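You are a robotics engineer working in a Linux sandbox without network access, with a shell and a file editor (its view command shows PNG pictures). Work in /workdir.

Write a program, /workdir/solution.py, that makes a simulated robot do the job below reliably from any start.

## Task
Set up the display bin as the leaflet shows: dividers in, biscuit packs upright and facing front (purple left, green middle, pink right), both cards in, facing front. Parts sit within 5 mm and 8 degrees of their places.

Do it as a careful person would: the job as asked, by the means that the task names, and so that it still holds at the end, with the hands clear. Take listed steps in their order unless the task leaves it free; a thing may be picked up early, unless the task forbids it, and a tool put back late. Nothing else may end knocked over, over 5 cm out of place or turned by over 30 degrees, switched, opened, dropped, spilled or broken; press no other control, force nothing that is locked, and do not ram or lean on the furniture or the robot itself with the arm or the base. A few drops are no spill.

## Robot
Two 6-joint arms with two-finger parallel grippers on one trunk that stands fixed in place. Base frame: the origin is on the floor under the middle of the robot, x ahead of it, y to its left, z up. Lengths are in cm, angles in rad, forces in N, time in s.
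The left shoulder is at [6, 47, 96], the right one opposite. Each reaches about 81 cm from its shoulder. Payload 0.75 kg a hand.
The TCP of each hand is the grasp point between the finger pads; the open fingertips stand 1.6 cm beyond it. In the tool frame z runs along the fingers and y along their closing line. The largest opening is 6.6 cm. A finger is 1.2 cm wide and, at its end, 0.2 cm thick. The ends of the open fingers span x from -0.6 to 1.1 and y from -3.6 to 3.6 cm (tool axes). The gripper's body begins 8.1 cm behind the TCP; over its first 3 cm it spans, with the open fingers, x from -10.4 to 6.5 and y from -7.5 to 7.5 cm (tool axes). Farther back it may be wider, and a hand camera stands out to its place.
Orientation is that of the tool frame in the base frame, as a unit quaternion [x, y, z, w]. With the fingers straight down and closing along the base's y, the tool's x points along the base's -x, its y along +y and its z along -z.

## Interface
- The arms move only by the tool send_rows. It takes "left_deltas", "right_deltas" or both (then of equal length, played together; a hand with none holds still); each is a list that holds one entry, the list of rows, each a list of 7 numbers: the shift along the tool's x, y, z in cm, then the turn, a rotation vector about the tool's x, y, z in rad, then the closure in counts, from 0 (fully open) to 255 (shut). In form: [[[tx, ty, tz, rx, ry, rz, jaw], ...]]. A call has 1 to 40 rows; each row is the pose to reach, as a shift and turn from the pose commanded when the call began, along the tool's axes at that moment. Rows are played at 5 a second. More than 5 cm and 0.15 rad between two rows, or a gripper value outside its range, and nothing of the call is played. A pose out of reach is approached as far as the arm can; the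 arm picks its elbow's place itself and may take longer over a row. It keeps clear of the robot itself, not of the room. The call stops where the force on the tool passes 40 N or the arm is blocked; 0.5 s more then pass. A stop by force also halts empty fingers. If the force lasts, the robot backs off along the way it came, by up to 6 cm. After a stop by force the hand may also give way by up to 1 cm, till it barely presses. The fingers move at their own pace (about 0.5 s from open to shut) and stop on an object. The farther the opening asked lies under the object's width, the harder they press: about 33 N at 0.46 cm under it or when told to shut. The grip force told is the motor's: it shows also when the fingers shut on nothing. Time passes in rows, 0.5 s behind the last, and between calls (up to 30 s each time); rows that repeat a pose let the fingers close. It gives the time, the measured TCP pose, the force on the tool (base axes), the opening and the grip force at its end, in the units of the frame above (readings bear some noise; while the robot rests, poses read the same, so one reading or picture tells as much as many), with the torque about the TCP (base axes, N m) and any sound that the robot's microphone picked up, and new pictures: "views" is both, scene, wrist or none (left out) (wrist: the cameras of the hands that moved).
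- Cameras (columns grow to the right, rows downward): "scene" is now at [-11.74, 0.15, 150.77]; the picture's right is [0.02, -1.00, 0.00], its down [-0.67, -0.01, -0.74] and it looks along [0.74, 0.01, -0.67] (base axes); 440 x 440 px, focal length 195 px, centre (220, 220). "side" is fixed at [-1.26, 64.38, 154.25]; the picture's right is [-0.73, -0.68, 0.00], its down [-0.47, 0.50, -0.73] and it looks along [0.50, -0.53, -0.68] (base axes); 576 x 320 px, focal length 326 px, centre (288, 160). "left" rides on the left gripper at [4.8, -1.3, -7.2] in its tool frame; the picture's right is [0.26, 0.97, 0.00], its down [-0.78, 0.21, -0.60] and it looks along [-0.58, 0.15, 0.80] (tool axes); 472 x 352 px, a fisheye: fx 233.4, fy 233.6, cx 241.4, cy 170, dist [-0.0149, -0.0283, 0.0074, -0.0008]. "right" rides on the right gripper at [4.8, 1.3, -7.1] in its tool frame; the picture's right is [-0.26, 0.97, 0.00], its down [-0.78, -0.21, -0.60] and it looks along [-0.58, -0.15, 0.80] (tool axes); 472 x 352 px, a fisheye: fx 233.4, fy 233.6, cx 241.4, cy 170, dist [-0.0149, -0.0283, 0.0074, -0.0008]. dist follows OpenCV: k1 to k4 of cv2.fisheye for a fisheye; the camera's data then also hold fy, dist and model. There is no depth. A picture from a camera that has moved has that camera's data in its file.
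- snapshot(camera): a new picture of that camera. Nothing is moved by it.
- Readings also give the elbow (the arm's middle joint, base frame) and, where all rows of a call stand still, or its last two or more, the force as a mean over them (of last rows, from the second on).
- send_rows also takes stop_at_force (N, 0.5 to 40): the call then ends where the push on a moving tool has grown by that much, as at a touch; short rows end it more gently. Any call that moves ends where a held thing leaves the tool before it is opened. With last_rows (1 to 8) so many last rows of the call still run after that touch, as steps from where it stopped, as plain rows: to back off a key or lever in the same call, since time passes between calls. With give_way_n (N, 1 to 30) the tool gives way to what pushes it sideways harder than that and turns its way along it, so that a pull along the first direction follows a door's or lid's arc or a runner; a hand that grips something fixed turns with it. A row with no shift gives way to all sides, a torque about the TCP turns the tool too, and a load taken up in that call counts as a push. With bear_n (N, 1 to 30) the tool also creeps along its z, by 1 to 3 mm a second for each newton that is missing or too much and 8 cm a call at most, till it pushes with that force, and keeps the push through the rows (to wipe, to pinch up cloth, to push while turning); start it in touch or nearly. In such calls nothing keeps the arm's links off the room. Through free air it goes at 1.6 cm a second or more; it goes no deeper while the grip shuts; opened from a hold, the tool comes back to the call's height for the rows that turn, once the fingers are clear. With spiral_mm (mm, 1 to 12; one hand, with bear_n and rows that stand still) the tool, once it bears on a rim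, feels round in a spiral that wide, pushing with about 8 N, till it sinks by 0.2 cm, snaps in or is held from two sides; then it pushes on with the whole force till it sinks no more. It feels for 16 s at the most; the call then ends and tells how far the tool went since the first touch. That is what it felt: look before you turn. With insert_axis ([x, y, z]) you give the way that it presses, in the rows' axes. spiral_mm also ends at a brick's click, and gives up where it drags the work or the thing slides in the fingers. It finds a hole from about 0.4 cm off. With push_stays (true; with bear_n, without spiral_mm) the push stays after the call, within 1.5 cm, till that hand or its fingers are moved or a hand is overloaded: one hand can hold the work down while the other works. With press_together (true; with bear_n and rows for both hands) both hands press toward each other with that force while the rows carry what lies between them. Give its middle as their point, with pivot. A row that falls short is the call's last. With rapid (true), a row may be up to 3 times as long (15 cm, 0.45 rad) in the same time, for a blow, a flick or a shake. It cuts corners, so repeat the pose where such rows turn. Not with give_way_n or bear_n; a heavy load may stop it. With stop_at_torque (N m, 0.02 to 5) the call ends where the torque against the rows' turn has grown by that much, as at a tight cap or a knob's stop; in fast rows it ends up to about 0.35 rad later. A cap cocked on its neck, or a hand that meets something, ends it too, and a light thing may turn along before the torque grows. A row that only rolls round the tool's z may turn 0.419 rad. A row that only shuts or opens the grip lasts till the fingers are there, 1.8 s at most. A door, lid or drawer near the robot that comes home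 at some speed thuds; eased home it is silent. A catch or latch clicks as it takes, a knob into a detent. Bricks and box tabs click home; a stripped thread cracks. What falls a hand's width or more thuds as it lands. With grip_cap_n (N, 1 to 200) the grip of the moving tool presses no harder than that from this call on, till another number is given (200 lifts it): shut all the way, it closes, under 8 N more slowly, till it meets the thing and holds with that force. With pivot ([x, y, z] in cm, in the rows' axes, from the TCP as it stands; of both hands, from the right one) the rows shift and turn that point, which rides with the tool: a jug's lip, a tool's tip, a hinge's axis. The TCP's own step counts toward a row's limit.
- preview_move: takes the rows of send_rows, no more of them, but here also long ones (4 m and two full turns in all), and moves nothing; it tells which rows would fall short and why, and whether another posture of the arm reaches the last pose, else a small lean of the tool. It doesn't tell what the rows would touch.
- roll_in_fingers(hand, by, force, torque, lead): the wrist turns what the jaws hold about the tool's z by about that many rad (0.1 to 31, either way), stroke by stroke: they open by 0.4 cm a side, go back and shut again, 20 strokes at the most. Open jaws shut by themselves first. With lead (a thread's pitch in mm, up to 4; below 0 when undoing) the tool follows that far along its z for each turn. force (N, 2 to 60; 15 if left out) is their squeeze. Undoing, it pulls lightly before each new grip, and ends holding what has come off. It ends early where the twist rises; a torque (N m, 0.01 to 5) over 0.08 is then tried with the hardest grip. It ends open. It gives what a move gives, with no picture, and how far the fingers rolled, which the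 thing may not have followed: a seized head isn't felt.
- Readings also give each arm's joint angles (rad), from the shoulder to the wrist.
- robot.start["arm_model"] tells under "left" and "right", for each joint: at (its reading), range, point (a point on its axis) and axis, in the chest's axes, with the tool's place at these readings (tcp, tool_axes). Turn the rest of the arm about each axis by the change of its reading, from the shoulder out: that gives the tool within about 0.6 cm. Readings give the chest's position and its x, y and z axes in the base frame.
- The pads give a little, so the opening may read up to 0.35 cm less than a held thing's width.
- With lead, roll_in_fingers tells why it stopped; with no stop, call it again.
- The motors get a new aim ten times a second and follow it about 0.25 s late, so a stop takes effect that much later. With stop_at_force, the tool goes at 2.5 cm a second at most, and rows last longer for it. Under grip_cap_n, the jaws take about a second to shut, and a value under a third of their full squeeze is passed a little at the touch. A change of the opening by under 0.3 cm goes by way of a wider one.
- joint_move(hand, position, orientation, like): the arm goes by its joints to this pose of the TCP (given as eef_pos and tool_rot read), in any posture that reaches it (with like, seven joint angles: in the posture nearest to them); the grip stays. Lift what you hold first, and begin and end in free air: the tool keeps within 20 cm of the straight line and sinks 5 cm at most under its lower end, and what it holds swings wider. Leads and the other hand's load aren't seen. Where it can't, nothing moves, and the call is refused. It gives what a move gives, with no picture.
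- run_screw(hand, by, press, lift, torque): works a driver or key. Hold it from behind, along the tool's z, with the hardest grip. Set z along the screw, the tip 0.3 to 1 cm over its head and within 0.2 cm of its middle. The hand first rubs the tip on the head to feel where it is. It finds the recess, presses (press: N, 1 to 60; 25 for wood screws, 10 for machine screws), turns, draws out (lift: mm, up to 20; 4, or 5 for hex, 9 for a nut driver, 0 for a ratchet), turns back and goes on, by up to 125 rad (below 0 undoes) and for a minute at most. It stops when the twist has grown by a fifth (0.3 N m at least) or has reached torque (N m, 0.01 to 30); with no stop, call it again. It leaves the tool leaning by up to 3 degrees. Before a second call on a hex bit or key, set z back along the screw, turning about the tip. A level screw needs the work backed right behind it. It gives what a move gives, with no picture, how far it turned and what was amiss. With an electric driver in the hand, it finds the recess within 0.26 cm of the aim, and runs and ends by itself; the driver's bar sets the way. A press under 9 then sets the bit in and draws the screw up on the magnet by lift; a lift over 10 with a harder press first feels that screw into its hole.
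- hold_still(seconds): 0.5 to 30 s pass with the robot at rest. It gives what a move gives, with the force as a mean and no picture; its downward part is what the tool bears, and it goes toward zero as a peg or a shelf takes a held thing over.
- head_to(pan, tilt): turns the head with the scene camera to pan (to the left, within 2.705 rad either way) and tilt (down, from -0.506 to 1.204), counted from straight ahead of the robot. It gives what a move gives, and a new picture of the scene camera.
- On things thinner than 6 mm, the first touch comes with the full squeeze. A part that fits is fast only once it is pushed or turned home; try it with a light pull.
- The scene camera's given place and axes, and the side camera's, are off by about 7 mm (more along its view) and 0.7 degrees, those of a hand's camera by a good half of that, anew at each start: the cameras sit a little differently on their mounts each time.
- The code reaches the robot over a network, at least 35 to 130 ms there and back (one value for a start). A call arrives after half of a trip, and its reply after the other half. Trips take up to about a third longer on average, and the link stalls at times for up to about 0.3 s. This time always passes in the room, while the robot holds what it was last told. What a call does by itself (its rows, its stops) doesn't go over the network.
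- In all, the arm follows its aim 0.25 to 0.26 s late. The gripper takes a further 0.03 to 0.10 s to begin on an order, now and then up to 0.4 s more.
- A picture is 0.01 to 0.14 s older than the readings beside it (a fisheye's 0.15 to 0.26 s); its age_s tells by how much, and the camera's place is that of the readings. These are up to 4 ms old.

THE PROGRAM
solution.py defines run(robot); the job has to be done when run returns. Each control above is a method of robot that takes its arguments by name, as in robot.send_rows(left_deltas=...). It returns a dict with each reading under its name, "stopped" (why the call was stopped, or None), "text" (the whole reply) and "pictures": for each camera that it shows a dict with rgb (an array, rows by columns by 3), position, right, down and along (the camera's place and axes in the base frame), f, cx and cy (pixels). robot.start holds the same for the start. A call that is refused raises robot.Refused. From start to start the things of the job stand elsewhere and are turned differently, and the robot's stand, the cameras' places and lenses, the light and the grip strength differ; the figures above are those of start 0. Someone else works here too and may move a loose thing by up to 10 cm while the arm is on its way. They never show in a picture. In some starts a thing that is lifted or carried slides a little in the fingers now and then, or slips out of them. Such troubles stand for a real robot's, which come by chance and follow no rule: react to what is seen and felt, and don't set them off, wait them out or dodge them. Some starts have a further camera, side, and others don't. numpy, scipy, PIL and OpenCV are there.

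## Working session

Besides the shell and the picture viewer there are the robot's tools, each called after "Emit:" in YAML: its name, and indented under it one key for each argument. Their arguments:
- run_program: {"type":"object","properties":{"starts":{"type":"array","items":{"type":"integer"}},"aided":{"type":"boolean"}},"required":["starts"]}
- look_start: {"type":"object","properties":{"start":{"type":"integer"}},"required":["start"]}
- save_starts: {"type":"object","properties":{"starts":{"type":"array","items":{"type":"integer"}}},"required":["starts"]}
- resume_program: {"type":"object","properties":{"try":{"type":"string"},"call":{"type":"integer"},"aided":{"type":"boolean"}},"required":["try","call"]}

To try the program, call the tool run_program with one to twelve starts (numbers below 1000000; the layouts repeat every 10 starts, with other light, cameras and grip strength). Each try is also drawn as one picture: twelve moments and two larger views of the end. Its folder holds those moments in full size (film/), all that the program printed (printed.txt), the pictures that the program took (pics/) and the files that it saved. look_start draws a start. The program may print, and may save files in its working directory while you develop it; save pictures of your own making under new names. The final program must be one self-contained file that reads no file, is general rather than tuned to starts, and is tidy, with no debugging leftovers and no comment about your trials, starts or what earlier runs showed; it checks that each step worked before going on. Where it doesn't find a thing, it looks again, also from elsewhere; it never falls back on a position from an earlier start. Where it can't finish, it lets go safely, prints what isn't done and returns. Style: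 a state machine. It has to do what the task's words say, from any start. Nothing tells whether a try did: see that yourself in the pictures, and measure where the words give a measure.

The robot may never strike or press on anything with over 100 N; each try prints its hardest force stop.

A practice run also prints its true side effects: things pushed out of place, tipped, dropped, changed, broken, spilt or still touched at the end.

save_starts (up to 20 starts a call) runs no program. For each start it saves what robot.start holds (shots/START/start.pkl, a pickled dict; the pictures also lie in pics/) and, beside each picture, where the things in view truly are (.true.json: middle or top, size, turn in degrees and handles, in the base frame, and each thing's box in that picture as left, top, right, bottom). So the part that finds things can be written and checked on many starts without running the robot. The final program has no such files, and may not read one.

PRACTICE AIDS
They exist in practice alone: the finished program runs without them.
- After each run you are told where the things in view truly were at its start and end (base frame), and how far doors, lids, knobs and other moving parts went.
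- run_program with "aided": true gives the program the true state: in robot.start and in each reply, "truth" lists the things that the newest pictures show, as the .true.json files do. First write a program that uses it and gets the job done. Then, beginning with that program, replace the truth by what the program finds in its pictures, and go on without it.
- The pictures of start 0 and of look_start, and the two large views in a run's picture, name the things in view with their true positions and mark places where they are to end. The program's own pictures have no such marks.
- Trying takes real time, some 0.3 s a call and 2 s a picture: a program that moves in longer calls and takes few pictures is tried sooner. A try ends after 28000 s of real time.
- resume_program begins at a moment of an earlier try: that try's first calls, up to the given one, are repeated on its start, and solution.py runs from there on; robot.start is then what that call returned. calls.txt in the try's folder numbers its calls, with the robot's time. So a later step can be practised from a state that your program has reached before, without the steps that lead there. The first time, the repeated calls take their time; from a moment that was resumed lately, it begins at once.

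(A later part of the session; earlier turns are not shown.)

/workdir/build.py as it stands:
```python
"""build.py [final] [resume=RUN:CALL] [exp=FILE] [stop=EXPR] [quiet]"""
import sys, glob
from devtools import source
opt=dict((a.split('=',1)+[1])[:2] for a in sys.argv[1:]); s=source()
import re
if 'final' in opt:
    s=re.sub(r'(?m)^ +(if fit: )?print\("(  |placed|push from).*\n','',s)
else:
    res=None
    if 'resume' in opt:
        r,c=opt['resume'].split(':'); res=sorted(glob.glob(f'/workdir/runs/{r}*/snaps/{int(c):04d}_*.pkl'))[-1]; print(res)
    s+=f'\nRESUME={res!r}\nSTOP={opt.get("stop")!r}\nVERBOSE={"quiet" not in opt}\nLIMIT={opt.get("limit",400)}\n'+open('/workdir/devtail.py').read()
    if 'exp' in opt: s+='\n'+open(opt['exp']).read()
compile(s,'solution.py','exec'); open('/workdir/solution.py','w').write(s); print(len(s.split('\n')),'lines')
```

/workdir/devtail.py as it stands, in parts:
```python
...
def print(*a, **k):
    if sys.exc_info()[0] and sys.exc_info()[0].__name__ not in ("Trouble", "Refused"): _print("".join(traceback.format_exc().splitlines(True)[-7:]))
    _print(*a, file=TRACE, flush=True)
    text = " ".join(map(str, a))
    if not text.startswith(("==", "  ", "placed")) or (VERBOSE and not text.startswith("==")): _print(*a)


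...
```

View /workdir/runs/054_start88/film.png

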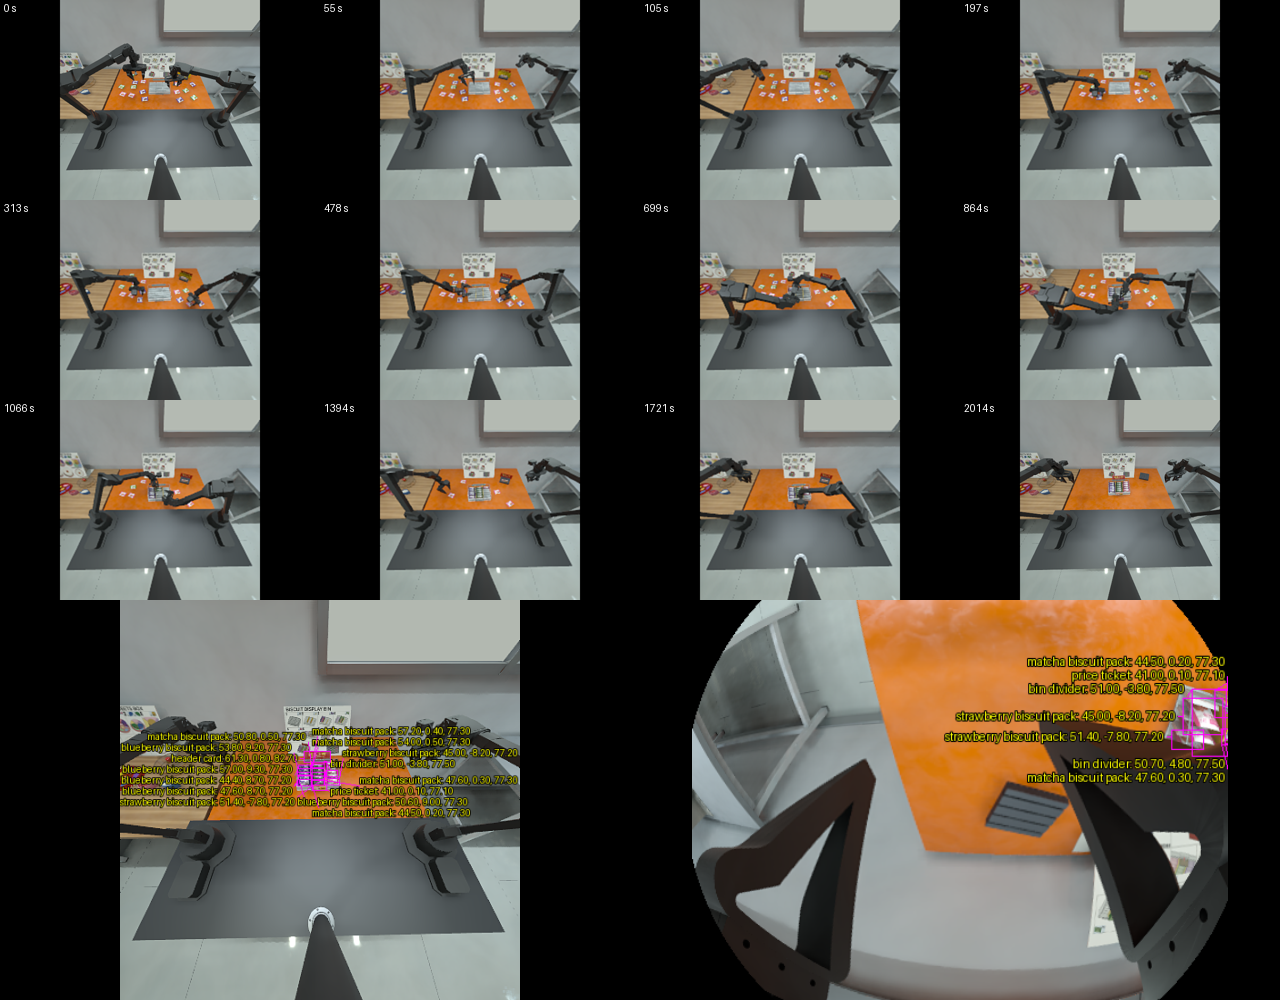

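```bash
cd /workdir && python build.py final && python lint.py; awk 'length>120' solution.py | wc -l; grep -n 'print(' solution.py; grep -n -i 'open(\|pickle\|truth\|import ' solution.py; grep -n -i '#.*\(start\|trial\|run \|layout\|earlier\|debug\|todo\)' solution.py; sed -n 1,30p solution.py
```

```text
2813 lines
unused _
unused run
result never used pull_bin
result never used put_down
result never used hand_over
result never used let_go
result never used insert
lines over [(100, 256), (110, 110), (120, 0), (125, 0), (130, 0), (140, 0)]
1445 print(trouble)
2405 print(f"{self.task}, {self.state}: {trouble}")
2599 print(f"{self.task}: no such part is to be seen")
2812 print("Not done: " + ", ".join(job.undone) if job.undone else "The display bin is set up.")
0
723:def pack_print(side):
744:PRINTS = {side: pack_print(side) for side in (1, -1)}
1445:                print(trouble)
2405:            print(f"{self.task}, {self.state}: {trouble}")
2599:        print(f"{self.task}: no such part is to be seen")
2812:    print("Not done: " + ", ".join(job.undone) if job.undone else "The display bin is set up.")
6:import itertools
7:from collections import Counter
9:import cv2
10:import numpy as np
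11:from scipy.spatial import ConvexHull
12:from scipy.spatial.transform import Rotation
685:# How white the patches are on the face (1) and the back (-1) of a part; later ones cover earlier ones.
"""Sets up the biscuit display bin: dividers, fifteen packs, price ticket and header card.

Lengths are in cm. Poses are 4x4 matrices in the base frame. A part's own frame has x along
its length, y toward its top edge and z out of its face.
"""
import itertools
from collections import Counter

import cv2
import numpy as np
from scipy.spatial import ConvexHull
from scipy.spatial.transform import Rotation


class Trouble(Exception):
    """A step did not work out."""


# ---------------------------------------------------------------- frames


def rot(vector):
    return cv2.Rodrigues(np.asarray(vector, float))[0]


def rotvec(R):
    return Rotation.from_matrix(R).as_rotvec()


def frame(R=None, p=None):
```

Emit:
run_program:
  starts: [1000,1001,1002,1003,1004,1005,1006,1007,1008,1009,1010,1011]

```text
start 1000: the program ran to its end; ended at 1900 s after 1051 calls; force stops 0; side effects: none; picture: runs/055_start1000/film.png
truly, at the start (base frame, cm): bin divider middle [72.4, -35.4, 77.6], turned -90.0 degrees; bin divider middle [75.4, -35.4, 77.6], turned -90.0 degrees; price ticket middle [69.2, -35.5, 77.0], turned -90.0 degrees; header card middle [78.4, -35.4, 78.2], turned -90.0 degrees; blueberry biscuit pack middle [59.7, -44.3, 75.0], turned -117.0 degrees; blueberry biscuit pack middle [41.5, 21.9, 75.0], turned -100.0 degrees; blueberry biscuit pack middle [63.7, 31.8, 75.0], turned -56.0 degrees; blueberry biscuit pack middle [33.4, -33.4, 75.0], turned -134.0 degrees; blueberry biscuit pack middle [54.2, 20.1, 75.0], turned -110.0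 degrees; matcha biscuit pack middle [46.8, -32.9, 75.0], turned -99.0 degrees; matcha biscuit pack middle [52.2, 31.8, 75.0], turned -94.0 degrees; matcha biscuit pack middle [48.6, -47.6, 75.0], turned -101.0 degrees; matcha biscuit pack middle [52.5, 48.5, 75.0], turned -94.0 degrees; matcha biscuit pack middle [77.4, 39.0, 75.0], turned -92.0 degrees; strawberry biscuit pack middle [42.9, 32.2, 75.0], turned -93.0 degrees; strawberry biscuit pack middle [41.6, -19.9, 75.0], turned -70.0 degrees
truly, at the end (base frame, cm): bin divider middle [51.2, 4.7, 77.5], turned -178.0 degrees; bin divider middle [51.5, -3.9, 77.5], turned -178.0 degrees; price ticket middle [41.5, 0.0, 77.1], turned -88.0 degrees; header card middle [61.8, 0.7, 82.7], turned -88.0 degrees; blueberry biscuit pack middle [57.5, 9.1, 77.3], turned -88.0 degrees; blueberry biscuit pack middle [51.3, 8.8, 77.2], turned -88.0 degrees; blueberry biscuit pack middle [54.5, 9.1, 77.2], turned -88.0 degrees; blueberry biscuit pack middle [44.9, 8.6, 77.2], turned -88.0 degrees; blueberry biscuit pack middle [48.1, 8.9, 77.2], turned -88.0 degrees; matcha biscuit pack middle [48.1, 0.2, 77.3], turned -88.0 degrees; matcha biscuit pack middle [57.7, 0.4, 77.3], turned -88.0 degrees; matcha biscuit pack middle [51.3, 0.6, 77.3], turned -88.0 degrees; matcha biscuit pack middle [54.5, 0.7, 77.3], turned -88.0 degrees; matcha biscuit pack middle [44.9, 0.3, 77.3], turned -88.0 degrees; strawberry biscuit pack middle [55.1, -8.0, 77.2], turned -88.0 degrees; strawberry biscuit pack middle [51.9, -8.0, 77.2], turned -88.0 degrees
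The display bin is set up.

start 1001: the program ran to its end; ended at 1717 s after 966 calls; force stops 0; side effects: none; picture: runs/055_start1001/film.png
truly, at the start (base frame, cm): bin divider middle [67.9, -32.4, 77.6], turned -123.0 degrees; bin divider middle [70.4, -34.0, 77.6], turned -123.0 degrees; price ticket middle [65.2, -30.7, 77.0], turned -123.0 degrees; header card middle [72.9, -35.7, 78.2], turned -123.0 degrees; blueberry biscuit pack middle [55.2, -46.9, 75.0], turned -82.0 degrees; blueberry biscuit pack middle [34.3, 18.8, 75.0], turned -81.0 degrees; blueberry biscuit pack middle [71.6, 33.0, 75.0], turned -87.0 degrees; blueberry biscuit pack middle [45.0, -33.9, 75.0], turned -91.0 degrees; blueberry biscuit pack middle [47.4, 20.5, 75.0], turned -112.0 degrees; matcha biscuit pack middle [52.6, -35.3, 75.0], turned -89.0 degrees; matcha biscuit pack middle [54.2, 33.6, 75.0], turned -107.0 degrees; matcha biscuit pack middle [36.6, -45.1, 75.0], turned -77.0 degrees; matcha biscuit pack middle [52.4, 45.2, 75.0], turned -88.0 degrees; matcha biscuit pack middle [62.1, 46.1, 75.0], turned -97.0 degrees; strawberry biscuit pack middle [37.1, 31.9, 75.0], turned -68.0 degrees; strawberry biscuit pack middle [33.7, -15.9, 75.0], turned -52.0 degrees
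truly, at the end (base frame, cm): bin divider middle [51.4, 3.3, 77.5], turned 178.0 degrees; bin divider middle [51.0, -5.3, 77.5], turned 178.0 degrees; price ticket middle [41.4, -0.7, 77.1], turned -92.0 degrees; header card middle [61.6, -1.4, 82.7], turned -92.0 degrees; blueberry biscuit pack middle [51.8, 7.3, 77.2], turned -92.0 degrees; blueberry biscuit pack middle [48.6, 7.5, 77.2], turned -92.0 degrees; blueberry biscuit pack middle [45.4, 7.5, 77.2], turned -92.0 degrees; blueberry biscuit pack middle [58.2, 7.4, 77.2], turned -92.0 degrees; blueberry biscuit pack middle [55.0, 7.5, 77.2], turned -92.0 degrees; matcha biscuit pack middle [44.7, -0.8, 77.3], turned -92.0 degrees; matcha biscuit pack middle [54.3, -1.0, 77.3], turned -92.0 degrees; matcha biscuit pack middle [47.9, -1.0, 77.3], turned -92.0 degrees; matcha biscuit pack middle [51.1, -0.9, 77.3], turned -92.0 degrees; matcha biscuit pack middle [57.5, -1.4, 77.3], turned -92.0 degrees; strawberry biscuit pack middle [54.3, -9.8, 77.2], turned -92.0 degrees; strawberry biscuit pack middle [47.9, -9.4, 77.2], turned -92.0 degrees
green pack 2, hand_over: the right hand was stopped on its way
The display bin is set up.

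start 1002: the program ran to its end; ended at 2001 s after 1128 calls; force stops 0; side effects: none; picture: runs/055_start1002/film.png
truly, at the start (base frame, cm): bin divider middle [74.1, -34.7, 77.6], turned -62.0 degrees; bin divider middle [76.8, -33.3, 77.6], turned -62.0 degrees; price ticket middle [71.3, -36.2, 77.0], turned -62.0 degrees; header card middle [79.5, -31.9, 78.2], turned -62.0 degrees; blueberry biscuit pack middle [55.3, -44.6, 75.0], turned -111.0 degrees; blueberry biscuit pack middle [37.5, 21.7, 75.0], turned -108.0 degrees; blueberry biscuit pack middle [70.6, 33.8, 75.0], turned -66.0 degrees; blueberry biscuit pack middle [44.4, -31.9, 75.0], turned -126.0 degrees; blueberry biscuit pack middle [54.1, 21.6, 75.0], turned -116.0 degrees; matcha biscuit pack middle [54.1, -32.3, 75.0], turned -86.0 degrees; matcha biscuit pack middle [53.1, 32.3, 75.0], turned -8.0 degrees; matcha biscuit pack middle [45.4, -47.0, 75.0], turned -69.0 degrees; matcha biscuit pack middle [53.4, 48.6, 75.0], turned -85.0 degrees; matcha biscuit pack middle [62.5, 49.3, 75.0], turned -83.0 degrees; strawberry biscuit pack middle [43.9, 31.8, 75.0], turned -84.0 degrees; strawberry biscuit pack middle [45.7, -20.1, 75.0], turned -98.0 degrees
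truly, at the end (base frame, cm): bin divider middle [50.6, 5.4, 77.5], turned -177.0 degrees; bin divider middle [51.0, -3.2, 77.5], turned -177.0 degrees; price ticket middle [41.1, 0.6, 77.1], turned -87.0 degrees; header card middle [61.2, 1.5, 82.7], turned -87.0 degrees; blueberry biscuit pack middle [57.0, 10.0, 77.2], turned -87.0 degrees; blueberry biscuit pack middle [47.4, 9.4, 77.2], turned -87.0 degrees; blueberry biscuit pack middle [44.2, 9.1, 77.2], turned -87.0 degrees; blueberry biscuit pack middle [53.8, 9.8, 77.2], turned -87.0 degrees; blueberry biscuit pack middle [50.6, 9.5, 77.2], turned -87.0 degrees; matcha biscuit pack middle [44.3, 0.7, 77.3], turned -87.0 degrees; matcha biscuit pack middle [50.7, 0.8, 77.3], turned -87.0 degrees; matcha biscuit pack middle [47.5, 0.9, 77.3], turned -87.0 degrees; matcha biscuit pack middle [57.1, 1.2, 77.3], turned -87.0 degrees; matcha biscuit pack middle [53.9, 1.2, 77.3], turned -87.0 degrees; strawberry biscuit pack middle [57.9, -7.2, 77.2], turned -87.0 degrees; strawberry biscuit pack middle [48.3, -7.5, 77.2], turned -87.0 degrees
pink pack 5, hand_over: the left hand was stopped on its way
The display bin is set up.

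start 1003: the program ran to its end; ended at 1717 s after 950 calls; force stops 0; side effects: none; picture: runs/055_start1003/film.png
truly, at the start (base frame, cm): bin divider middle [65.7, -35.1, 77.6], turned -104.0 degrees; bin divider middle [68.6, -35.8, 77.6], turned -104.0 degrees; price ticket middle [62.6, -34.3, 77.0], turned -104.0 degrees; header card middle [71.6, -36.5, 78.2], turned -104.0 degrees; blueberry biscuit pack middle [54.8, -45.8, 75.0], turned -89.0 degrees; blueberry biscuit pack middle [31.1, 15.7, 75.0], turned -81.0 degrees; blueberry biscuit pack middle [74.1, 31.6, 75.0], turned -93.0 degrees; blueberry biscuit pack middle [38.5, -31.9, 75.0], turned -97.0 degrees; blueberry biscuit pack middle [55.4, 20.8, 75.0], turned -108.0 degrees; matcha biscuit pack middle [52.4, -32.7, 75.0], turned -69.0 degrees; matcha biscuit pack middle [55.2, 31.2, 75.0], turned -78.0 degrees; matcha biscuit pack middle [45.1, -44.3, 75.0], turned -86.0 degrees; matcha biscuit pack middle [53.3, 46.3, 75.0], turned -94.0 degrees; matcha biscuit pack middle [61.9, 42.2, 75.0], turned -93.0 degrees; strawberry biscuit pack middle [42.4, 25.3, 75.0], turned -2.0 degrees; strawberry biscuit pack middle [41.2, -21.2, 75.0], turned -117.0 degrees
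truly, at the end (base frame, cm): bin divider middle [51.0, 5.1, 77.5], turned -177.0 degrees; bin divider middle [51.4, -3.5, 77.5], turned -177.0 degrees; price ticket middle [41.4, 0.4, 77.1], turned -87.0 degrees; header card middle [61.6, 1.2, 82.7], turned -87.0 degrees; blueberry biscuit pack middle [54.3, 9.6, 77.2], turned -87.0 degrees; blueberry biscuit pack middle [51.1, 9.1, 77.2], turned -87.0 degrees; blueberry biscuit pack middle [44.7, 8.9, 77.2], turned -87.0 degrees; blueberry biscuit pack middle [57.5, 9.8, 77.2], turned -87.0 degrees; blueberry biscuit pack middle [47.9, 9.0, 77.2], turned -87.0 degrees; matcha biscuit pack middle [47.9, 0.7, 77.3], turned -87.0 degrees; matcha biscuit pack middle [54.3, 0.9, 77.3], turned -87.0 degrees; matcha biscuit pack middle [44.7, 0.4, 77.3], turned -87.0 degrees; matcha biscuit pack middle [51.1, 0.5, 77.3], turned -87.0 degrees; matcha biscuit pack middle [57.5, 0.8, 77.3], turned -87.0 degrees; strawberry biscuit pack middle [58.0, -7.5, 77.3], turned -88.0 degrees; strawberry biscuit pack middle [51.8, -7.7, 77.2], turned -87.0 degrees
The display bin is set up.

start 1004: the program ran to its end; ended at 1854 s after 1001 calls; force stops 0; side effects: none; picture: runs/055_start1004/film.png
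truly, at the start (base frame, cm): bin divider middle [66.1, -37.5, 77.6], turned -84.0 degrees; bin divider middle [69.1, -37.2, 77.6], turned -84.0 degrees; price ticket middle [63.0, -37.8, 77.0], turned -84.0 degrees; header card middle [72.1, -36.8, 78.2], turned -84.0 degrees; blueberry biscuit pack middle [52.4, -44.6, 75.0], turned -85.0 degrees; blueberry biscuit pack middle [39.2, 21.8, 75.0], turned -110.0 degrees; blueberry biscuit pack middle [67.2, 32.6, 75.0], turned -95.0 degrees; blueberry biscuit pack middle [33.9, -30.1, 75.0], turned -103.0 degrees; blueberry biscuit pack middle [51.6, 20.8, 75.0], turned -107.0 degrees; matcha biscuit pack middle [48.1, -32.5, 75.0], turned -99.0 degrees; matcha biscuit pack middle [55.2, 34.0, 75.0], turned -81.0 degrees; matcha biscuit pack middle [40.7, -42.3, 75.0], turned -84.0 degrees; matcha biscuit pack middle [54.3, 44.1, 75.0], turned -76.0 degrees; matcha biscuit pack middle [77.6, 35.0, 75.0], turned -115.0 degrees; strawberry biscuit pack middle [46.7, 33.0, 75.0], turned -81.0 degrees; strawberry biscuit pack middle [33.4, -13.3, 75.0], turned -99.0 degrees
truly, at the end (base frame, cm): bin divider middle [50.6, 5.1, 77.5], turned -177.0 degrees; bin divider middle [51.0, -3.5, 77.5], turned -177.0 degrees; price ticket middle [40.9, 0.4, 77.1], turned -87.0 degrees; header card middle [61.1, 1.3, 82.7], turned -87.0 degrees; blueberry biscuit pack middle [53.8, 9.5, 77.2], turned -87.0 degrees; blueberry biscuit pack middle [47.4, 9.0, 77.2], turned -87.0 degrees; blueberry biscuit pack middle [44.2, 8.8, 77.2], turned -87.0 degrees; blueberry biscuit pack middle [57.0, 9.6, 77.2], turned -87.0 degrees; blueberry biscuit pack middle [50.6, 9.4, 77.2], turned -87.0 degrees; matcha biscuit pack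 middle [47.5, 0.3, 77.3], turned -87.0 degrees; matcha biscuit pack middle [53.8, 0.9, 77.3], turned -87.0 degrees; matcha biscuit pack middle [50.7, 0.5, 77.3], turned -87.0 degrees; matcha biscuit pack middle [57.1, 1.1, 77.3], turned -87.0 degrees; matcha biscuit pack middle [44.3, 0.4, 77.3], turned -87.0 degrees; strawberry biscuit pack middle [54.6, -7.5, 77.2], turned -87.0 degrees; strawberry biscuit pack middle [45.0, -7.9, 77.2], turned -87.0 degrees
pink pack 4, take_pack: the left hand was stopped
The display bin is set up.

start 1005: the program ran to its end; ended at 1790 s after 953 calls; force stops 0; side effects: none; picture: runs/055_start1005/film.png
truly, at the start (base frame, cm): bin divider middle [65.7, -36.3, 77.6], turned -98.0 degrees; bin divider middle [68.7, -36.7, 77.6], turned -98.0 degrees; price ticket middle [62.6, -35.8, 77.0], turned -98.0 degrees; header card middle [71.7, -37.1, 78.2], turned -98.0 degrees; blueberry biscuit pack middle [66.0, -53.0, 75.0], turned 118.0 degrees; blueberry biscuit pack middle [35.5, 9.8, 75.0], turned -62.0 degrees; blueberry biscuit pack middle [63.5, 28.1, 75.0], turned -92.0 degrees; blueberry biscuit pack middle [32.7, -31.2, 75.0], turned -129.0 degrees; blueberry biscuit pack middle [45.7, 15.6, 75.0], turned -75.0 degrees; matcha biscuit pack middle [51.7, -36.8, 75.0], turned -76.0 degrees; matcha biscuit pack middle [55.5, 21.0, 75.0], turned -94.0 degrees; matcha biscuit pack middle [53.3, -53.9, 75.0], turned -56.0 degrees; matcha biscuit pack middle [52.4, 34.7, 75.0], turned -81.0 degrees; matcha biscuit pack middle [64.6, 41.6, 75.0], turned -96.0 degrees; strawberry biscuit pack middle [43.3, 28.7, 75.0], turned -92.0 degrees; strawberry biscuit pack middle [45.6, -25.2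, 75.0], turned -90.0 degrees
truly, at the end (base frame, cm): bin divider middle [50.8, 0.6, 77.5], turned -178.0 degrees; bin divider middle [51.1, -8.0, 77.5], turned -178.0 degrees; price ticket middle [41.3, -4.2, 77.1], turned -88.0 degrees; header card middle [61.3, -3.3, 82.7], turned -88.0 degrees; blueberry biscuit pack middle [47.6, 4.6, 77.2], turned -88.0 degrees; blueberry biscuit pack middle [50.8, 4.8, 77.2], turned -88.0 degrees; blueberry biscuit pack middle [57.2, 5.0, 77.2], turned -88.0 degrees; blueberry biscuit pack middle [44.5, 4.4, 77.2], turned -88.0 degrees; blueberry biscuit pack middle [54.0, 5.0, 77.2], turned -88.0 degrees; matcha biscuit pack middle [44.5, -4.0, 77.3], turned -88.0 degrees; matcha biscuit pack middle [57.3, -3.7, 77.3], turned -88.0 degrees; matcha biscuit pack middle [48.0, -3.7, 77.2], turned -88.0 degrees; matcha biscuit pack middle [51.0, -3.9, 77.3], turned -88.0 degrees; matcha biscuit pack middle [54.1, -3.6, 77.3], turned -88.0 degrees; strawberry biscuit pack middle [58.0, -12.3, 77.2], turned -88.0 degrees; strawberry biscuit pack middle [51.6, -12.2, 77.2], turned -88.0 degrees
The display bin is set up.

start 1006: the program ran to its end; ended at 1839 s after 1016 calls; force stops 0; side effects: none; picture: runs/055_start1006/film.png
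truly, at the start (base frame, cm): bin divider middle [71.3, -37.5, 77.6], turned -59.0 degrees; bin divider middle [73.9, -36.0, 77.6], turned -59.0 degrees; price ticket middle [68.6, -39.1, 77.0], turned -59.0 degrees; header card middle [76.5, -34.4, 78.2], turned -59.0 degrees; blueberry biscuit pack middle [54.0, -44.3, 75.0], turned -78.0 degrees; blueberry biscuit pack middle [45.0, 21.5, 75.0], turned -110.0 degrees; blueberry biscuit pack middle [62.3, 31.1, 75.0], turned -98.0 degrees; blueberry biscuit pack middle [39.5, -31.9, 75.0], turned -131.0 degrees; blueberry biscuit pack middle [54.8, 20.1, 75.0], turned -90.0 degrees; matcha biscuit pack middle [52.6, -33.9, 75.0], turned -87.0 degrees; matcha biscuit pack middle [52.8, 32.7, 75.0], turned -99.0 degrees; matcha biscuit pack middle [39.2, -44.3, 75.0], turned -51.0 degrees; matcha biscuit pack middle [57.0, 44.7, 75.0], turned -91.0 degrees; matcha biscuit pack middle [73.8, 34.4, 75.0], turned -97.0 degrees; strawberry biscuit pack middle [43.9, 32.3, 75.0], turned -107.0 degrees; strawberry biscuit pack middle [45.6, -19.8, 75.0], turned -75.0 degrees
truly, at the end (base frame, cm): bin divider middle [51.4, 3.9, 77.5], turned 178.0 degrees; bin divider middle [51.0, -4.7, 77.5], turned 178.0 degrees; price ticket middle [41.3, -0.1, 77.1], turned -92.0 degrees; header card middle [61.2, -0.7, 82.7], turned -92.0 degrees; blueberry biscuit pack middle [58.1, 7.9, 77.2], turned -92.0 degrees; blueberry biscuit pack middle [54.9, 8.2, 77.2], turned -92.0 degrees; blueberry biscuit pack middle [48.5, 8.0, 77.2], turned -92.0 degrees; blueberry biscuit pack middle [45.3, 8.2, 77.2], turned -92.0 degrees; blueberry biscuit pack middle [51.7, 7.9, 77.2], turned -92.0 degrees; matcha biscuit pack middle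 [47.9, -0.2, 77.3], turned -92.0 degrees; matcha biscuit pack middle [54.3, -0.7, 77.3], turned -92.0 degrees; matcha biscuit pack middle [51.2, -0.5, 77.3], turned -92.0 degrees; matcha biscuit pack middle [57.5, -0.8, 77.3], turned -92.0 degrees; matcha biscuit pack middle [44.7, -0.2, 77.3], turned -92.0 degrees; strawberry biscuit pack middle [54.3, -9.1, 77.2], turned -92.0 degrees; strawberry biscuit pack middle [51.1, -9.0, 77.2], turned -92.0 degrees
right divider, shift_pack: a pack is not where it was
The display bin is set up.

start 1007: the program ran to its end; ended at 1953 s after 1092 calls; force stops 0; side effects: none; picture: runs/055_start1007/film.png
truly, at the start (base frame, cm): bin divider middle [75.6, -31.4, 77.6], turned -121.0 degrees; bin divider middle [78.2, -33.0, 77.6], turned -121.0 degrees; price ticket middle [72.9, -29.8, 77.0], turned -121.0 degrees; header card middle [80.8, -34.6, 78.2], turned -121.0 degrees; blueberry biscuit pack middle [57.6, -46.6, 75.0], turned -60.0 degrees; blueberry biscuit pack middle [38.3, 21.2, 75.0], turned -90.0 degrees; blueberry biscuit pack middle [72.2, 33.8, 75.0], turned -78.0 degrees; blueberry biscuit pack middle [34.7, -31.8, 75.0], turned -119.0 degrees; blueberry biscuit pack middle [48.3, 21.2, 75.0], turned -106.0 degrees; matcha biscuit pack middle [56.9, -33.7, 75.0], turned 81.0 degrees; matcha biscuit pack middle [55.4, 33.2, 75.0], turned -56.0 degrees; matcha biscuit pack middle [39.4, -44.5, 75.0], turned -102.0 degrees; matcha biscuit pack middle [55.0, 45.0, 75.0], turned -91.0 degrees; matcha biscuit pack middle [68.2, 45.7, 75.0], turned -115.0 degrees; strawberry biscuit pack middle [34.9, 32.4, 75.0], turned -73.0 degrees; strawberry biscuit pack middle [32.0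, -15.1, 75.0], turned -87.0 degrees
truly, at the end (base frame, cm): bin divider middle [49.4, 3.6, 77.5], turned 178.0 degrees; bin divider middle [49.0, -4.9, 77.5], turned 178.0 degrees; price ticket middle [39.5, -0.4, 77.1], turned -92.0 degrees; header card middle [59.6, -1.2, 82.7], turned -92.0 degrees; blueberry biscuit pack middle [56.2, 7.6, 77.2], turned -92.0 degrees; blueberry biscuit pack middle [49.8, 7.9, 77.2], turned -92.0 degrees; blueberry biscuit pack middle [43.4, 7.8, 77.2], turned -92.0 degrees; blueberry biscuit pack middle [46.6, 7.9, 77.2], turned -92.0 degrees; blueberry biscuit pack middle [53.0, 7.5, 77.2], turned -92.0 degrees; matcha biscuit pack middle [49.2, -0.9, 77.3], turned -92.0 degrees; matcha biscuit pack middle [55.5, -1.2, 77.3], turned -92.0 degrees; matcha biscuit pack middle [52.4, -1.0, 77.3], turned -92.0 degrees; matcha biscuit pack middle [46.1, -0.5, 77.3], turned -92.0 degrees; matcha biscuit pack middle [42.9, -0.7, 77.3], turned -92.0 degrees; strawberry biscuit pack middle [49.1, -9.3, 77.2], turned -92.0 degrees; strawberry biscuit pack middle [42.7, -8.9, 77.2], turned -92.0 degrees
green pack 5, hand_over: the left hand was stopped on its way
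green pack 1, hand_over: the left hand was stopped on its way
pink pack 3, take_pack: the right hand was stopped
pink pack 2, hand_over: the right hand was stopped on its way
The display bin is set up.

start 1008: the program ran to its end; ended at 1819 s after 1011 calls; force stops 0; side effects: none; picture: runs/055_start1008/film.png
truly, at the start (base frame, cm): bin divider middle [73.3, -34.9, 77.6], turned -109.0 degrees; bin divider middle [76.1, -35.8, 77.6], turned -109.0 degrees; price ticket middle [70.3, -33.8, 77.0], turned -109.0 degrees; header card middle [79.0, -36.8, 78.2], turned -109.0 degrees; blueberry biscuit pack middle [57.7, -44.2, 75.0], turned -152.0 degrees; blueberry biscuit pack middle [35.5, 17.1, 75.0], turned -83.0 degrees; blueberry biscuit pack middle [62.3, 32.4, 75.0], turned -92.0 degrees; blueberry biscuit pack middle [33.6, -23.4, 75.0], turned -62.0 degrees; blueberry biscuit pack middle [46.0, 20.7, 75.0], turned -70.0 degrees; matcha biscuit pack middle [47.4, -33.0, 75.0], turned -59.0 degrees; matcha biscuit pack middle [54.3, 33.2, 75.0], turned -86.0 degrees; matcha biscuit pack middle [36.6, -40.5, 75.0], turned -59.0 degrees; matcha biscuit pack middle [54.7, 48.6, 75.0], turned -113.0 degrees; matcha biscuit pack middle [76.8, 39.5, 75.0], turned -103.0 degrees; strawberry biscuit pack middle [40.9, 33.3, 75.0], turned -112.0 degrees; strawberry biscuit pack middle [45.3, -21.6, 75.0], turned -77.0 degrees
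truly, at the end (base frame, cm): bin divider middle [50.6, 4.9, 77.5], turned -177.0 degrees; bin divider middle [51.0, -3.7, 77.5], turned -177.0 degrees; price ticket middle [41.1, 0.2, 77.1], turned -87.0 degrees; header card middle [60.8, 1.0, 82.7], turned -87.0 degrees; blueberry biscuit pack middle [53.9, 9.3, 77.2], turned -87.0 degrees; blueberry biscuit pack middle [47.5, 8.8, 77.2], turned -87.0 degrees; blueberry biscuit pack middle [44.3, 8.6, 77.2], turned -87.0 degrees; blueberry biscuit pack middle [57.1, 9.4, 77.2], turned -87.0 degrees; blueberry biscuit pack middle [50.7, 9.1, 77.2], turned -87.0 degrees; matcha biscuit pack middle [50.7, 0.5, 77.3], turned -87.0 degrees; matcha biscuit pack middle [53.9, 0.5, 77.3], turned -87.0 degrees; matcha biscuit pack middle [47.5, 0.4, 77.3], turned -87.0 degrees; matcha biscuit pack middle [57.1, 0.8, 77.3], turned -87.0 degrees; matcha biscuit pack middle [44.3, 0.3, 77.3], turned -87.0 degrees; strawberry biscuit pack middle [54.6, -7.7, 77.2], turned -87.0 degrees; strawberry biscuit pack middle [51.4, -7.8, 77.2], turned -87.0 degrees
purple pack 3, take_pack: a pack is not where it was
The display bin is set up.

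start 1009: the program ran to its end; ended at 1763 s after 1004 calls; force stops 1, the hardest at 47 N; side effects: none; picture: runs/055_start1009/film.png
truly, at the start (base frame, cm): bin divider middle [67.0, -41.1, 77.6], turned -75.0 degrees; bin divider middle [69.9, -40.3, 77.6], turned -75.0 degrees; price ticket middle [63.9, -41.9, 77.0], turned -75.0 degrees; header card middle [72.8, -39.6, 78.2], turned -75.0 degrees; blueberry biscuit pack middle [54.7, -52.7, 75.0], turned -84.0 degrees; blueberry biscuit pack middle [37.1, 17.1, 75.0], turned -47.0 degrees; blueberry biscuit pack middle [67.3, 27.5, 75.0], turned -48.0 degrees; blueberry biscuit pack middle [35.1, -27.5, 75.0], turned -75.0 degrees; blueberry biscuit pack middle [56.0, 16.0, 75.0], turned -94.0 degrees; matcha biscuit pack middle [54.6, -38.4, 75.0], turned -67.0 degrees; matcha biscuit pack middle [57.6, 26.9, 75.0], turned -87.0 degrees; matcha biscuit pack middle [32.3, -47.0, 75.0], turned -47.0 degrees; matcha biscuit pack middle [53.2, 38.6, 75.0], turned -108.0 degrees; matcha biscuit pack middle [66.4, 43.9, 75.0], turned -80.0 degrees; strawberry biscuit pack middle [34.6, 28.3, 75.0], turned -74.0 degrees; strawberry biscuit pack middle [35.5, -14.7, 75.0], turned -119.0 degrees
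truly, at the end (base frame, cm): bin divider middle [50.8, 0.2, 77.5], turned -177.0 degrees; bin divider middle [51.2, -8.4, 77.5], turned -178.0 degrees; price ticket middle [41.2, -4.5, 77.1], turned -87.0 degrees; header card middle [61.1, -3.6, 82.7], turned -87.0 degrees; blueberry biscuit pack middle [44.4, 3.8, 77.2], turned -87.0 degrees; blueberry biscuit pack middle [47.6, 4.1, 77.2], turned -87.0 degrees; blueberry biscuit pack middle [57.2, 4.5, 77.3], turned -87.0 degrees; blueberry biscuit pack middle [50.8, 4.3, 77.2], turned -87.0 degrees; blueberry biscuit pack middle [54.0, 4.5, 77.2], turned -87.0 degrees; matcha biscuit pack middle [47.7, -4.4, 77.3], turned -87.0 degrees; matcha biscuit pack middle [57.2, -4.0, 77.3], turned -87.0 degrees; matcha biscuit pack middle [50.9, -4.5, 77.3], turned -87.0 degrees; matcha biscuit pack middle [54.1, -4.0, 77.3], turned -87.0 degrees; matcha biscuit pack middle [44.5, -4.6, 77.3], turned -87.0 degrees; strawberry biscuit pack middle [54.8, -12.4, 77.2], turned -87.0 degrees; strawberry biscuit pack middle [45.2, -12.7, 77.2], turned -87.0 degrees
putting the bin back, return_bin: the right hand was stopped
The display bin is set up.

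start 1010: the program ran to its end; ended at 1870 s after 1036 calls; force stops 0; side effects: none; picture: runs/055_start1010/film.png
truly, at the start (base frame, cm): bin divider middle [72.4, -35.4, 77.6], turned -90.0 degrees; bin divider middle [75.4, -35.4, 77.6], turned -90.0 degrees; price ticket middle [69.2, -35.5, 77.0], turned -90.0 degrees; header card middle [78.4, -35.4, 78.2], turned -90.0 degrees; blueberry biscuit pack middle [59.7, -44.3, 75.0], turned -117.0 degrees; blueberry biscuit pack middle [41.5, 21.9, 75.0], turned -100.0 degrees; blueberry biscuit pack middle [63.7, 31.8, 75.0], turned -56.0 degrees; blueberry biscuit pack middle [33.4, -33.4, 75.0], turned -134.0 degrees; blueberry biscuit pack middle [54.2, 20.1, 75.0], turned -110.0 degrees; matcha biscuit pack middle [46.8, -32.9, 75.0], turned -99.0 degrees; matcha biscuit pack middle [52.2, 31.8, 75.0], turned -94.0 degrees; matcha biscuit pack middle [48.6, -47.6, 75.0], turned -101.0 degrees; matcha biscuit pack middle [52.5, 48.5, 75.0], turned -94.0 degrees; matcha biscuit pack middle [77.4, 39.0, 75.0], turned -92.0 degrees; strawberry biscuit pack middle [42.9, 32.2, 75.0], turned -93.0 degrees; strawberry biscuit pack middle [41.6, -19.9, 75.0], turned -70.0 degrees
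truly, at the end (base frame, cm): bin divider middle [50.6, 4.5, 77.5], turned -178.0 degrees; bin divider middle [51.0, -4.0, 77.5], turned -178.0 degrees; price ticket middle [41.1, -0.2, 77.1], turned -88.0 degrees; header card middle [61.2, 0.6, 82.7], turned -88.0 degrees; blueberry biscuit pack middle [57.1, 9.0, 77.2], turned -88.0 degrees; blueberry biscuit pack middle [47.5, 8.4, 77.2], turned -88.0 degrees; blueberry biscuit pack middle [50.7, 8.6, 77.2], turned -88.0 degrees; blueberry biscuit pack middle [53.9, 8.8, 77.2], turned -88.0 degrees; blueberry biscuit pack middle [44.3, 8.4, 77.2], turned -88.0 degrees; matcha biscuit pack middle [50.7, 0.0, 77.3], turned -88.0 degrees; matcha biscuit pack middle [53.9, 0.5, 77.3], turned -88.0 degrees; matcha biscuit pack middle [47.5, 0.3, 77.3], turned -88.0 degrees; matcha biscuit pack middle [57.1, 0.2, 77.3], turned -88.0 degrees; matcha biscuit pack middle [44.3, -0.2, 77.3], turned -88.0 degrees; strawberry biscuit pack middle [54.6, -8.2, 77.2], turned -88.0 degrees; strawberry biscuit pack middle [51.4, -8.3, 77.2], turned -88.0 degrees
left divider, shift_pack: a pack is not where it was
pink pack 1, shift_pack: the left hand was stopped
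The display bin is set up.

start 1011: the program ran to its end; ended at 1830 s after 1018 calls; force stops 0; side effects: none; picture: runs/055_start1011/film.png
truly, at the start (base frame, cm): bin divider middle [67.9, -32.4, 77.6], turned -123.0 degrees; bin divider middle [70.4, -34.0, 77.6], turned -123.0 degrees; price ticket middle [65.2, -30.7, 77.0], turned -123.0 degrees; header card middle [72.9, -35.7, 78.2], turned -123.0 degrees; blueberry biscuit pack middle [55.2, -46.9, 75.0], turned -82.0 degrees; blueberry biscuit pack middle [34.3, 18.8, 75.0], turned -81.0 degrees; blueberry biscuit pack middle [71.6, 33.0, 75.0], turned -87.0 degrees; blueberry biscuit pack middle [45.0, -33.9, 75.0], turned -91.0 degrees; blueberry biscuit pack middle [47.4, 20.5, 75.0], turned -112.0 degrees; matcha biscuit pack middle [52.6, -35.3, 75.0], turned -89.0 degrees; matcha biscuit pack middle [54.2, 33.6, 75.0], turned -107.0 degrees; matcha biscuit pack middle [36.6, -45.1, 75.0], turned -77.0 degrees; matcha biscuit pack middle [52.4, 45.2, 75.0], turned -88.0 degrees; matcha biscuit pack middle [62.1, 46.1, 75.0], turned -97.0 degrees; strawberry biscuit pack middle [37.1, 31.9, 75.0], turned -68.0 degrees; strawberry biscuit pack middle [33.7, -15.9, 75.0], turned -52.0 degrees
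truly, at the end (base frame, cm): bin divider middle [51.2, 4.6, 77.5], turned 178.0 degrees; bin divider middle [50.8, -4.0, 77.5], turned 178.0 degrees; price ticket middle [41.1, 0.7, 77.1], turned -92.0 degrees; header card middle [61.3, -0.2, 82.7], turned -92.0 degrees; blueberry biscuit pack middle [54.8, 8.6, 77.2], turned -92.0 degrees; blueberry biscuit pack middle [48.4, 8.7, 77.2], turned -92.0 degrees; blueberry biscuit pack middle [45.2, 8.8, 77.2], turned -92.0 degrees; blueberry biscuit pack middle [58.0, 8.6, 77.2], turned -92.0 degrees; blueberry biscuit pack middle [51.6, 8.6, 77.2], turned -92.0 degrees; matcha biscuit pack middle [47.7, 0.5, 77.3], turned -92.0 degrees; matcha biscuit pack middle [54.1, 0.1, 77.3], turned -92.0 degrees; matcha biscuit pack middle [44.5, 0.5, 77.3], turned -92.0 degrees; matcha biscuit pack middle [50.9, 0.2, 77.3], turned -92.0 degrees; matcha biscuit pack middle [57.3, -0.1, 77.3], turned -92.0 degrees; strawberry biscuit pack middle [54.0, -8.5, 77.2], turned -92.0 degrees; strawberry biscuit pack middle [47.6, -8.2, 77.2], turned -92.0 degrees
The display bin is set up.
```

```bash
cd /workdir && cp solution.py /tmp/final_055.py && cp -r src /tmp/src_055; ls runs/055_start1000 runs/055_start1000/film; ls runs/055_start1000/pics | tail -5; ls runs/055_start1000/pics | wc -l; tail -3 runs/055_start1000/calls.txt | cut -c1-200
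```

```text
runs/055_start1000:
calls.txt
film
film.png
pics
printed.txt
solution.py

runs/055_start1000/film:
00_0s.png
01_46s.png
02_105s.png
03_189s.png
04_299s.png
05_465s.png
06_641s.png
07_837s.png
08_1036s.png
09_1287s.png
10_1588s.png
11_1900s.png
980_left.png
985_right.json
985_right.png
999_left.json
999_left.png
368
1049 1892.7 s snapshot
1050 1896.5 s send_rows
1051 1900.0 s send_rows
```

```bash
cd /workdir && cat > t70.py <<'EOF'
import numpy as np
# dividers L,R; ticket; header; yaw; purple; green; pink   (x y)
D={
1000:("51.2 4.7 51.5 -3.9 41.5 0 61.8 .7",2,"57.5 9.1 51.3 8.8 54.5 9.1 44.9 8.6 48.1 8.9","48.1 .2 57.7 .4 51.3 .6 54.5 .7 44.9 .3","55.1 -8 51.9 -8"),
1001:("51.4 3.3 51 -5.3 41.4 -.7 61.6 -1.4",-2,"51.8 7.3 48.6 7.5 45.4 7.5 58.2 7.4 55 7.5","44.7 -.8 54.3 -1 47.9 -1 51.1 -.9 57.5 -1.4","54.3 -9.8 47.9 -9.4"),
1002:("50.6 5.4 51 -3.2 41.1 .6 61.2 1.5",3,"57 10 47.4 9.4 44.2 9.1 53.8 9.8 50.6 9.5","44.3 .7 50.7 .8 47.5 .9 57.1 1.2 53.9 1.2","57.9 -7.2 48.3 -7.5"),
1003:("51 5.1 51.4 -3.5 41.4 .4 61.6 1.2",3,"54.3 9.6 51.1 9.1 44.7 8.9 57.5 9.8 47.9 9","47.9 .7 54.3 .9 44.7 .4 51.1 .5 57.5 .8","58 -7.5 51.8 -7.7"),
1004:("50.6 5.1 51 -3.5 40.9 .4 61.1 1.3",3,"53.8 9.5 47.4 9 44.2 8.8 57 9.6 50.6 9.4","47.5 .3 53.8 .9 50.7 .5 57.1 1.1 44.3 .4","54.6 -7.5 45 -7.9"),
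1005:("50.8 .6 51.1 -8 41.3 -4.2 61.3 -3.3",2,"47.6 4.6 50.8 4.8 57.2 5 44.5 4.4 54 5","44.5 -4 57.3 -3.7 48 -3.7 51 -3.9 54.1 -3.6","58 -12.3 51.6 -12.2"),
1006:("51.4 3.9 51 -4.7 41.3 -.1 61.2 -.7",-2,"58.1 7.9 54.9 8.2 48.5 8 45.3 8.2 51.7 7.9","47.9 -.2 54.3 -.7 51.2 -.5 57.5 -.8 44.7 -.2","54.3 -9.1 51.1 -9"),
1007:("49.4 3.6 49 -4.9 39.5 -.4 59.6 -1.2",-2,"56.2 7.6 49.8 7.9 43.4 7.8 46.6 7.9 53 7.5","49.2 -.9 55.5 -1.2 52.4 -1 46.1 -.5 42.9 -.7","49.1 -9.3 42.7 -8.9"),
1008:("50.6 4.9 51 -3.7 41.1 .2 60.8 1",3,"53.9 9.3 47.5 8.8 44.3 8.6 57.1 9.4 50.7 9.1","50.7 .5 53.9 .5 47.5 .4 57.1 .8 44.3 .3","54.6 -7.7 51.4 -7.8"),
1009:("50.8 .2 51.2 -8.4 41.2 -4.5 61.1 -3.6",2.7,"44.4 3.8 47.6 4.1 57.2 4.5 50.8 4.3 54 4.5","47.7 -4.4 57.2 -4 50.9 -4.5 54.1 -4 44.5 -4.6","54.8 -12.4 45.2 -12.7"),
1010:("50.6 4.5 51 -4 41.1 -.2 61.2 .6",2,"57.1 9 47.5 8.4 50.7 8.6 53.9 8.8 44.3 8.4","50.7 0 53.9 .5 47.5 .3 57.1 .2 44.3 -.2","54.6 -8.2 51.4 -8.3"),
1011:("51.2 4.6 50.8 -4 41.1 .7 61.3 -.2",-2,"54.8 8.6 48.4 8.7 45.2 8.8 58 8.6 51.6 8.6","47.7 .5 54.1 .1 44.5 .5 50.9 .2 57.3 -.1","54 -8.5 47.6 -8.2"),
}
P=lambda s:np.array(s.split(),float).reshape(-1,2)
for k,(pl,yaw,*cols) in D.items():
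    pl=P(pl); c=pl[:2].mean(0); d=pl[3]-pl[2]; a=np.arctan2(d[1],d[0])
    R=np.array([[np.cos(a),np.sin(a)],[-np.sin(a),np.cos(a)]]); f=lambda p:(p-c)@R.T
    q=f(pl); out=[]
    for col,y in zip(cols,(8.6,0,-8.6)):
        p=f(P(col)); e=np.c_[p[:,0]-np.round(p[:,0]/3.2)*3.2,p[:,1]-y]; out.append(e)
    e=np.vstack(out)
    print(k,'yaw %.1f'%np.degrees(a),'ticket',q[2].round(2),'header',q[3].round(2),'packs dx %.2f..%.2f'%(e[:,0].min(),e[:,0].max()),'dy',[('%.2f..%.2f'%(o[:,1].min(),o[:,1].max())) for o in out],'max %.2f'%np.hypot(*e.T).max())
EOF
python t70.py; grep -n "^SLOT\|SLOT,\|PITCH" src/d_shapes.py | head; ls -t runs/055_start1000/pics | head -3; ls runs/055_start1000/pics | sort -n | tail -12
```

```text
1000 yaw 2.0 ticket [-9.86 -0.06] header [10.45 -0.06] packs dx -0.05..0.26 dy ['-0.20..0.01', '-0.22..0.20', '0.08..0.19'] max 0.32
1001 yaw -2.0 ticket [-9.8  -0.04] header [10.41 -0.04] packs dx -0.10..0.31 dy ['-0.31..0.04', '-0.18..0.11', '-0.09..0.09'] max 0.43
1002 yaw 2.6 ticket [-9.71 -0.07] header [10.41 -0.07] packs dx -0.11..0.32 dy ['-0.31..0.01', '-0.30..-0.04', '-0.01..0.12'] max 0.35
1003 yaw 2.3 ticket [-9.81 -0.01] header [ 1.041e+01 -1.000e-02] packs dx -0.11..0.26 dy ['-0.30..0.14', '-0.30..0.03', '0.04..0.08'] max 0.38
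1004 yaw 2.6 ticket [-9.91  0.04] header [10.31  0.04] packs dx -0.20..0.23 dy ['-0.31..0.00', '-0.35..0.02', '0.14..0.17'] max 0.37
1005 yaw 2.6 ticket [-9.66 -0.07] header [10.36 -0.07] packs dx -0.06..0.32 dy ['-0.22..-0.05', '-0.29..0.13', '-0.31..0.08'] max 0.40
1006 yaw -1.7 ticket [-9.9  0. ] header [10.  0.] packs dx -0.10..0.25 dy ['-0.29..0.11', '-0.21..0.10', '-0.00..0.00'] max 0.38
1007 yaw -2.3 ticket [-9.7  -0.14] header [10.41 -0.14] packs dx -0.08..0.27 dy ['-0.39..-0.03', '-0.30..0.03', '-0.05..0.10'] max 0.47
1008 yaw 2.3 ticket [-9.71 -0.01] header [ 1.001e+01 -1.000e-02] packs dx -0.11..0.26 dy ['-0.34..-0.03', '-0.23..-0.04', '0.15..0.18'] max 0.41
1009 yaw 2.6 ticket [-9.81  0.04] header [10.11  0.04] packs dx -0.20..0.22 dy ['-0.41..-0.14', '-0.40..-0.04', '0.14..0.27'] max 0.44
1010 yaw 2.3 ticket [-9.71 -0.06] header [10.41 -0.06] packs dx -0.11..0.26 dy ['-0.33..-0.11', '-0.30..0.18', '0.01..0.03'] max 0.40
1011 yaw -2.6 ticket [-9.91 -0.04] header [10.31 -0.04] packs dx -0.11..0.23 dy ['-0.37..0.00', '-0.12..0.05', '-0.06..-0.04'] max 0.43
28:PITCH, RIB, EAVE, RIDGE, RIB_END, SLOT = 3.2, 0.43, 2.655, 3.48, 12.71, 4.265
151:    for x, s in itertools.product((np.arange(6) - 2.5) * PITCH, (1, -1)):
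153:        for a, b in ((0.4 - RIB_END, -SLOT - 0.7), (0.7 - SLOT, SLOT - 0.7), (SLOT + 0.7, RIB_END - 0.4)):
156:        for y, t in itertools.product((SLOT, -SLOT), (1, -1)):
173:            for x in (np.arange(6) - 2.5) * PITCH), Solids())
234:PLACES = [Place("divider", "left divider", 0, SLOT, SEAT, (WALL, RIDGE), -90),
235:          Place("divider", "right divider", 0, -SLOT, SEAT, (WALL, RIDGE), -90),
236:          *(Place(flavour, f"{flavour} pack {row + 1}", (row - 2) * PITCH, (1 - column) * 2 * SLOT, SEAT, (WALL,))
000_left.json
000_left.png
000_right.json
1085_left.json
1085_left.png
1090_left.json
1090_left.png
1096_left.json
1096_left.png
1101_right.json
1101_right.png
1108_right.json
1108_right.png
1115_right.json
1115_right.png
```

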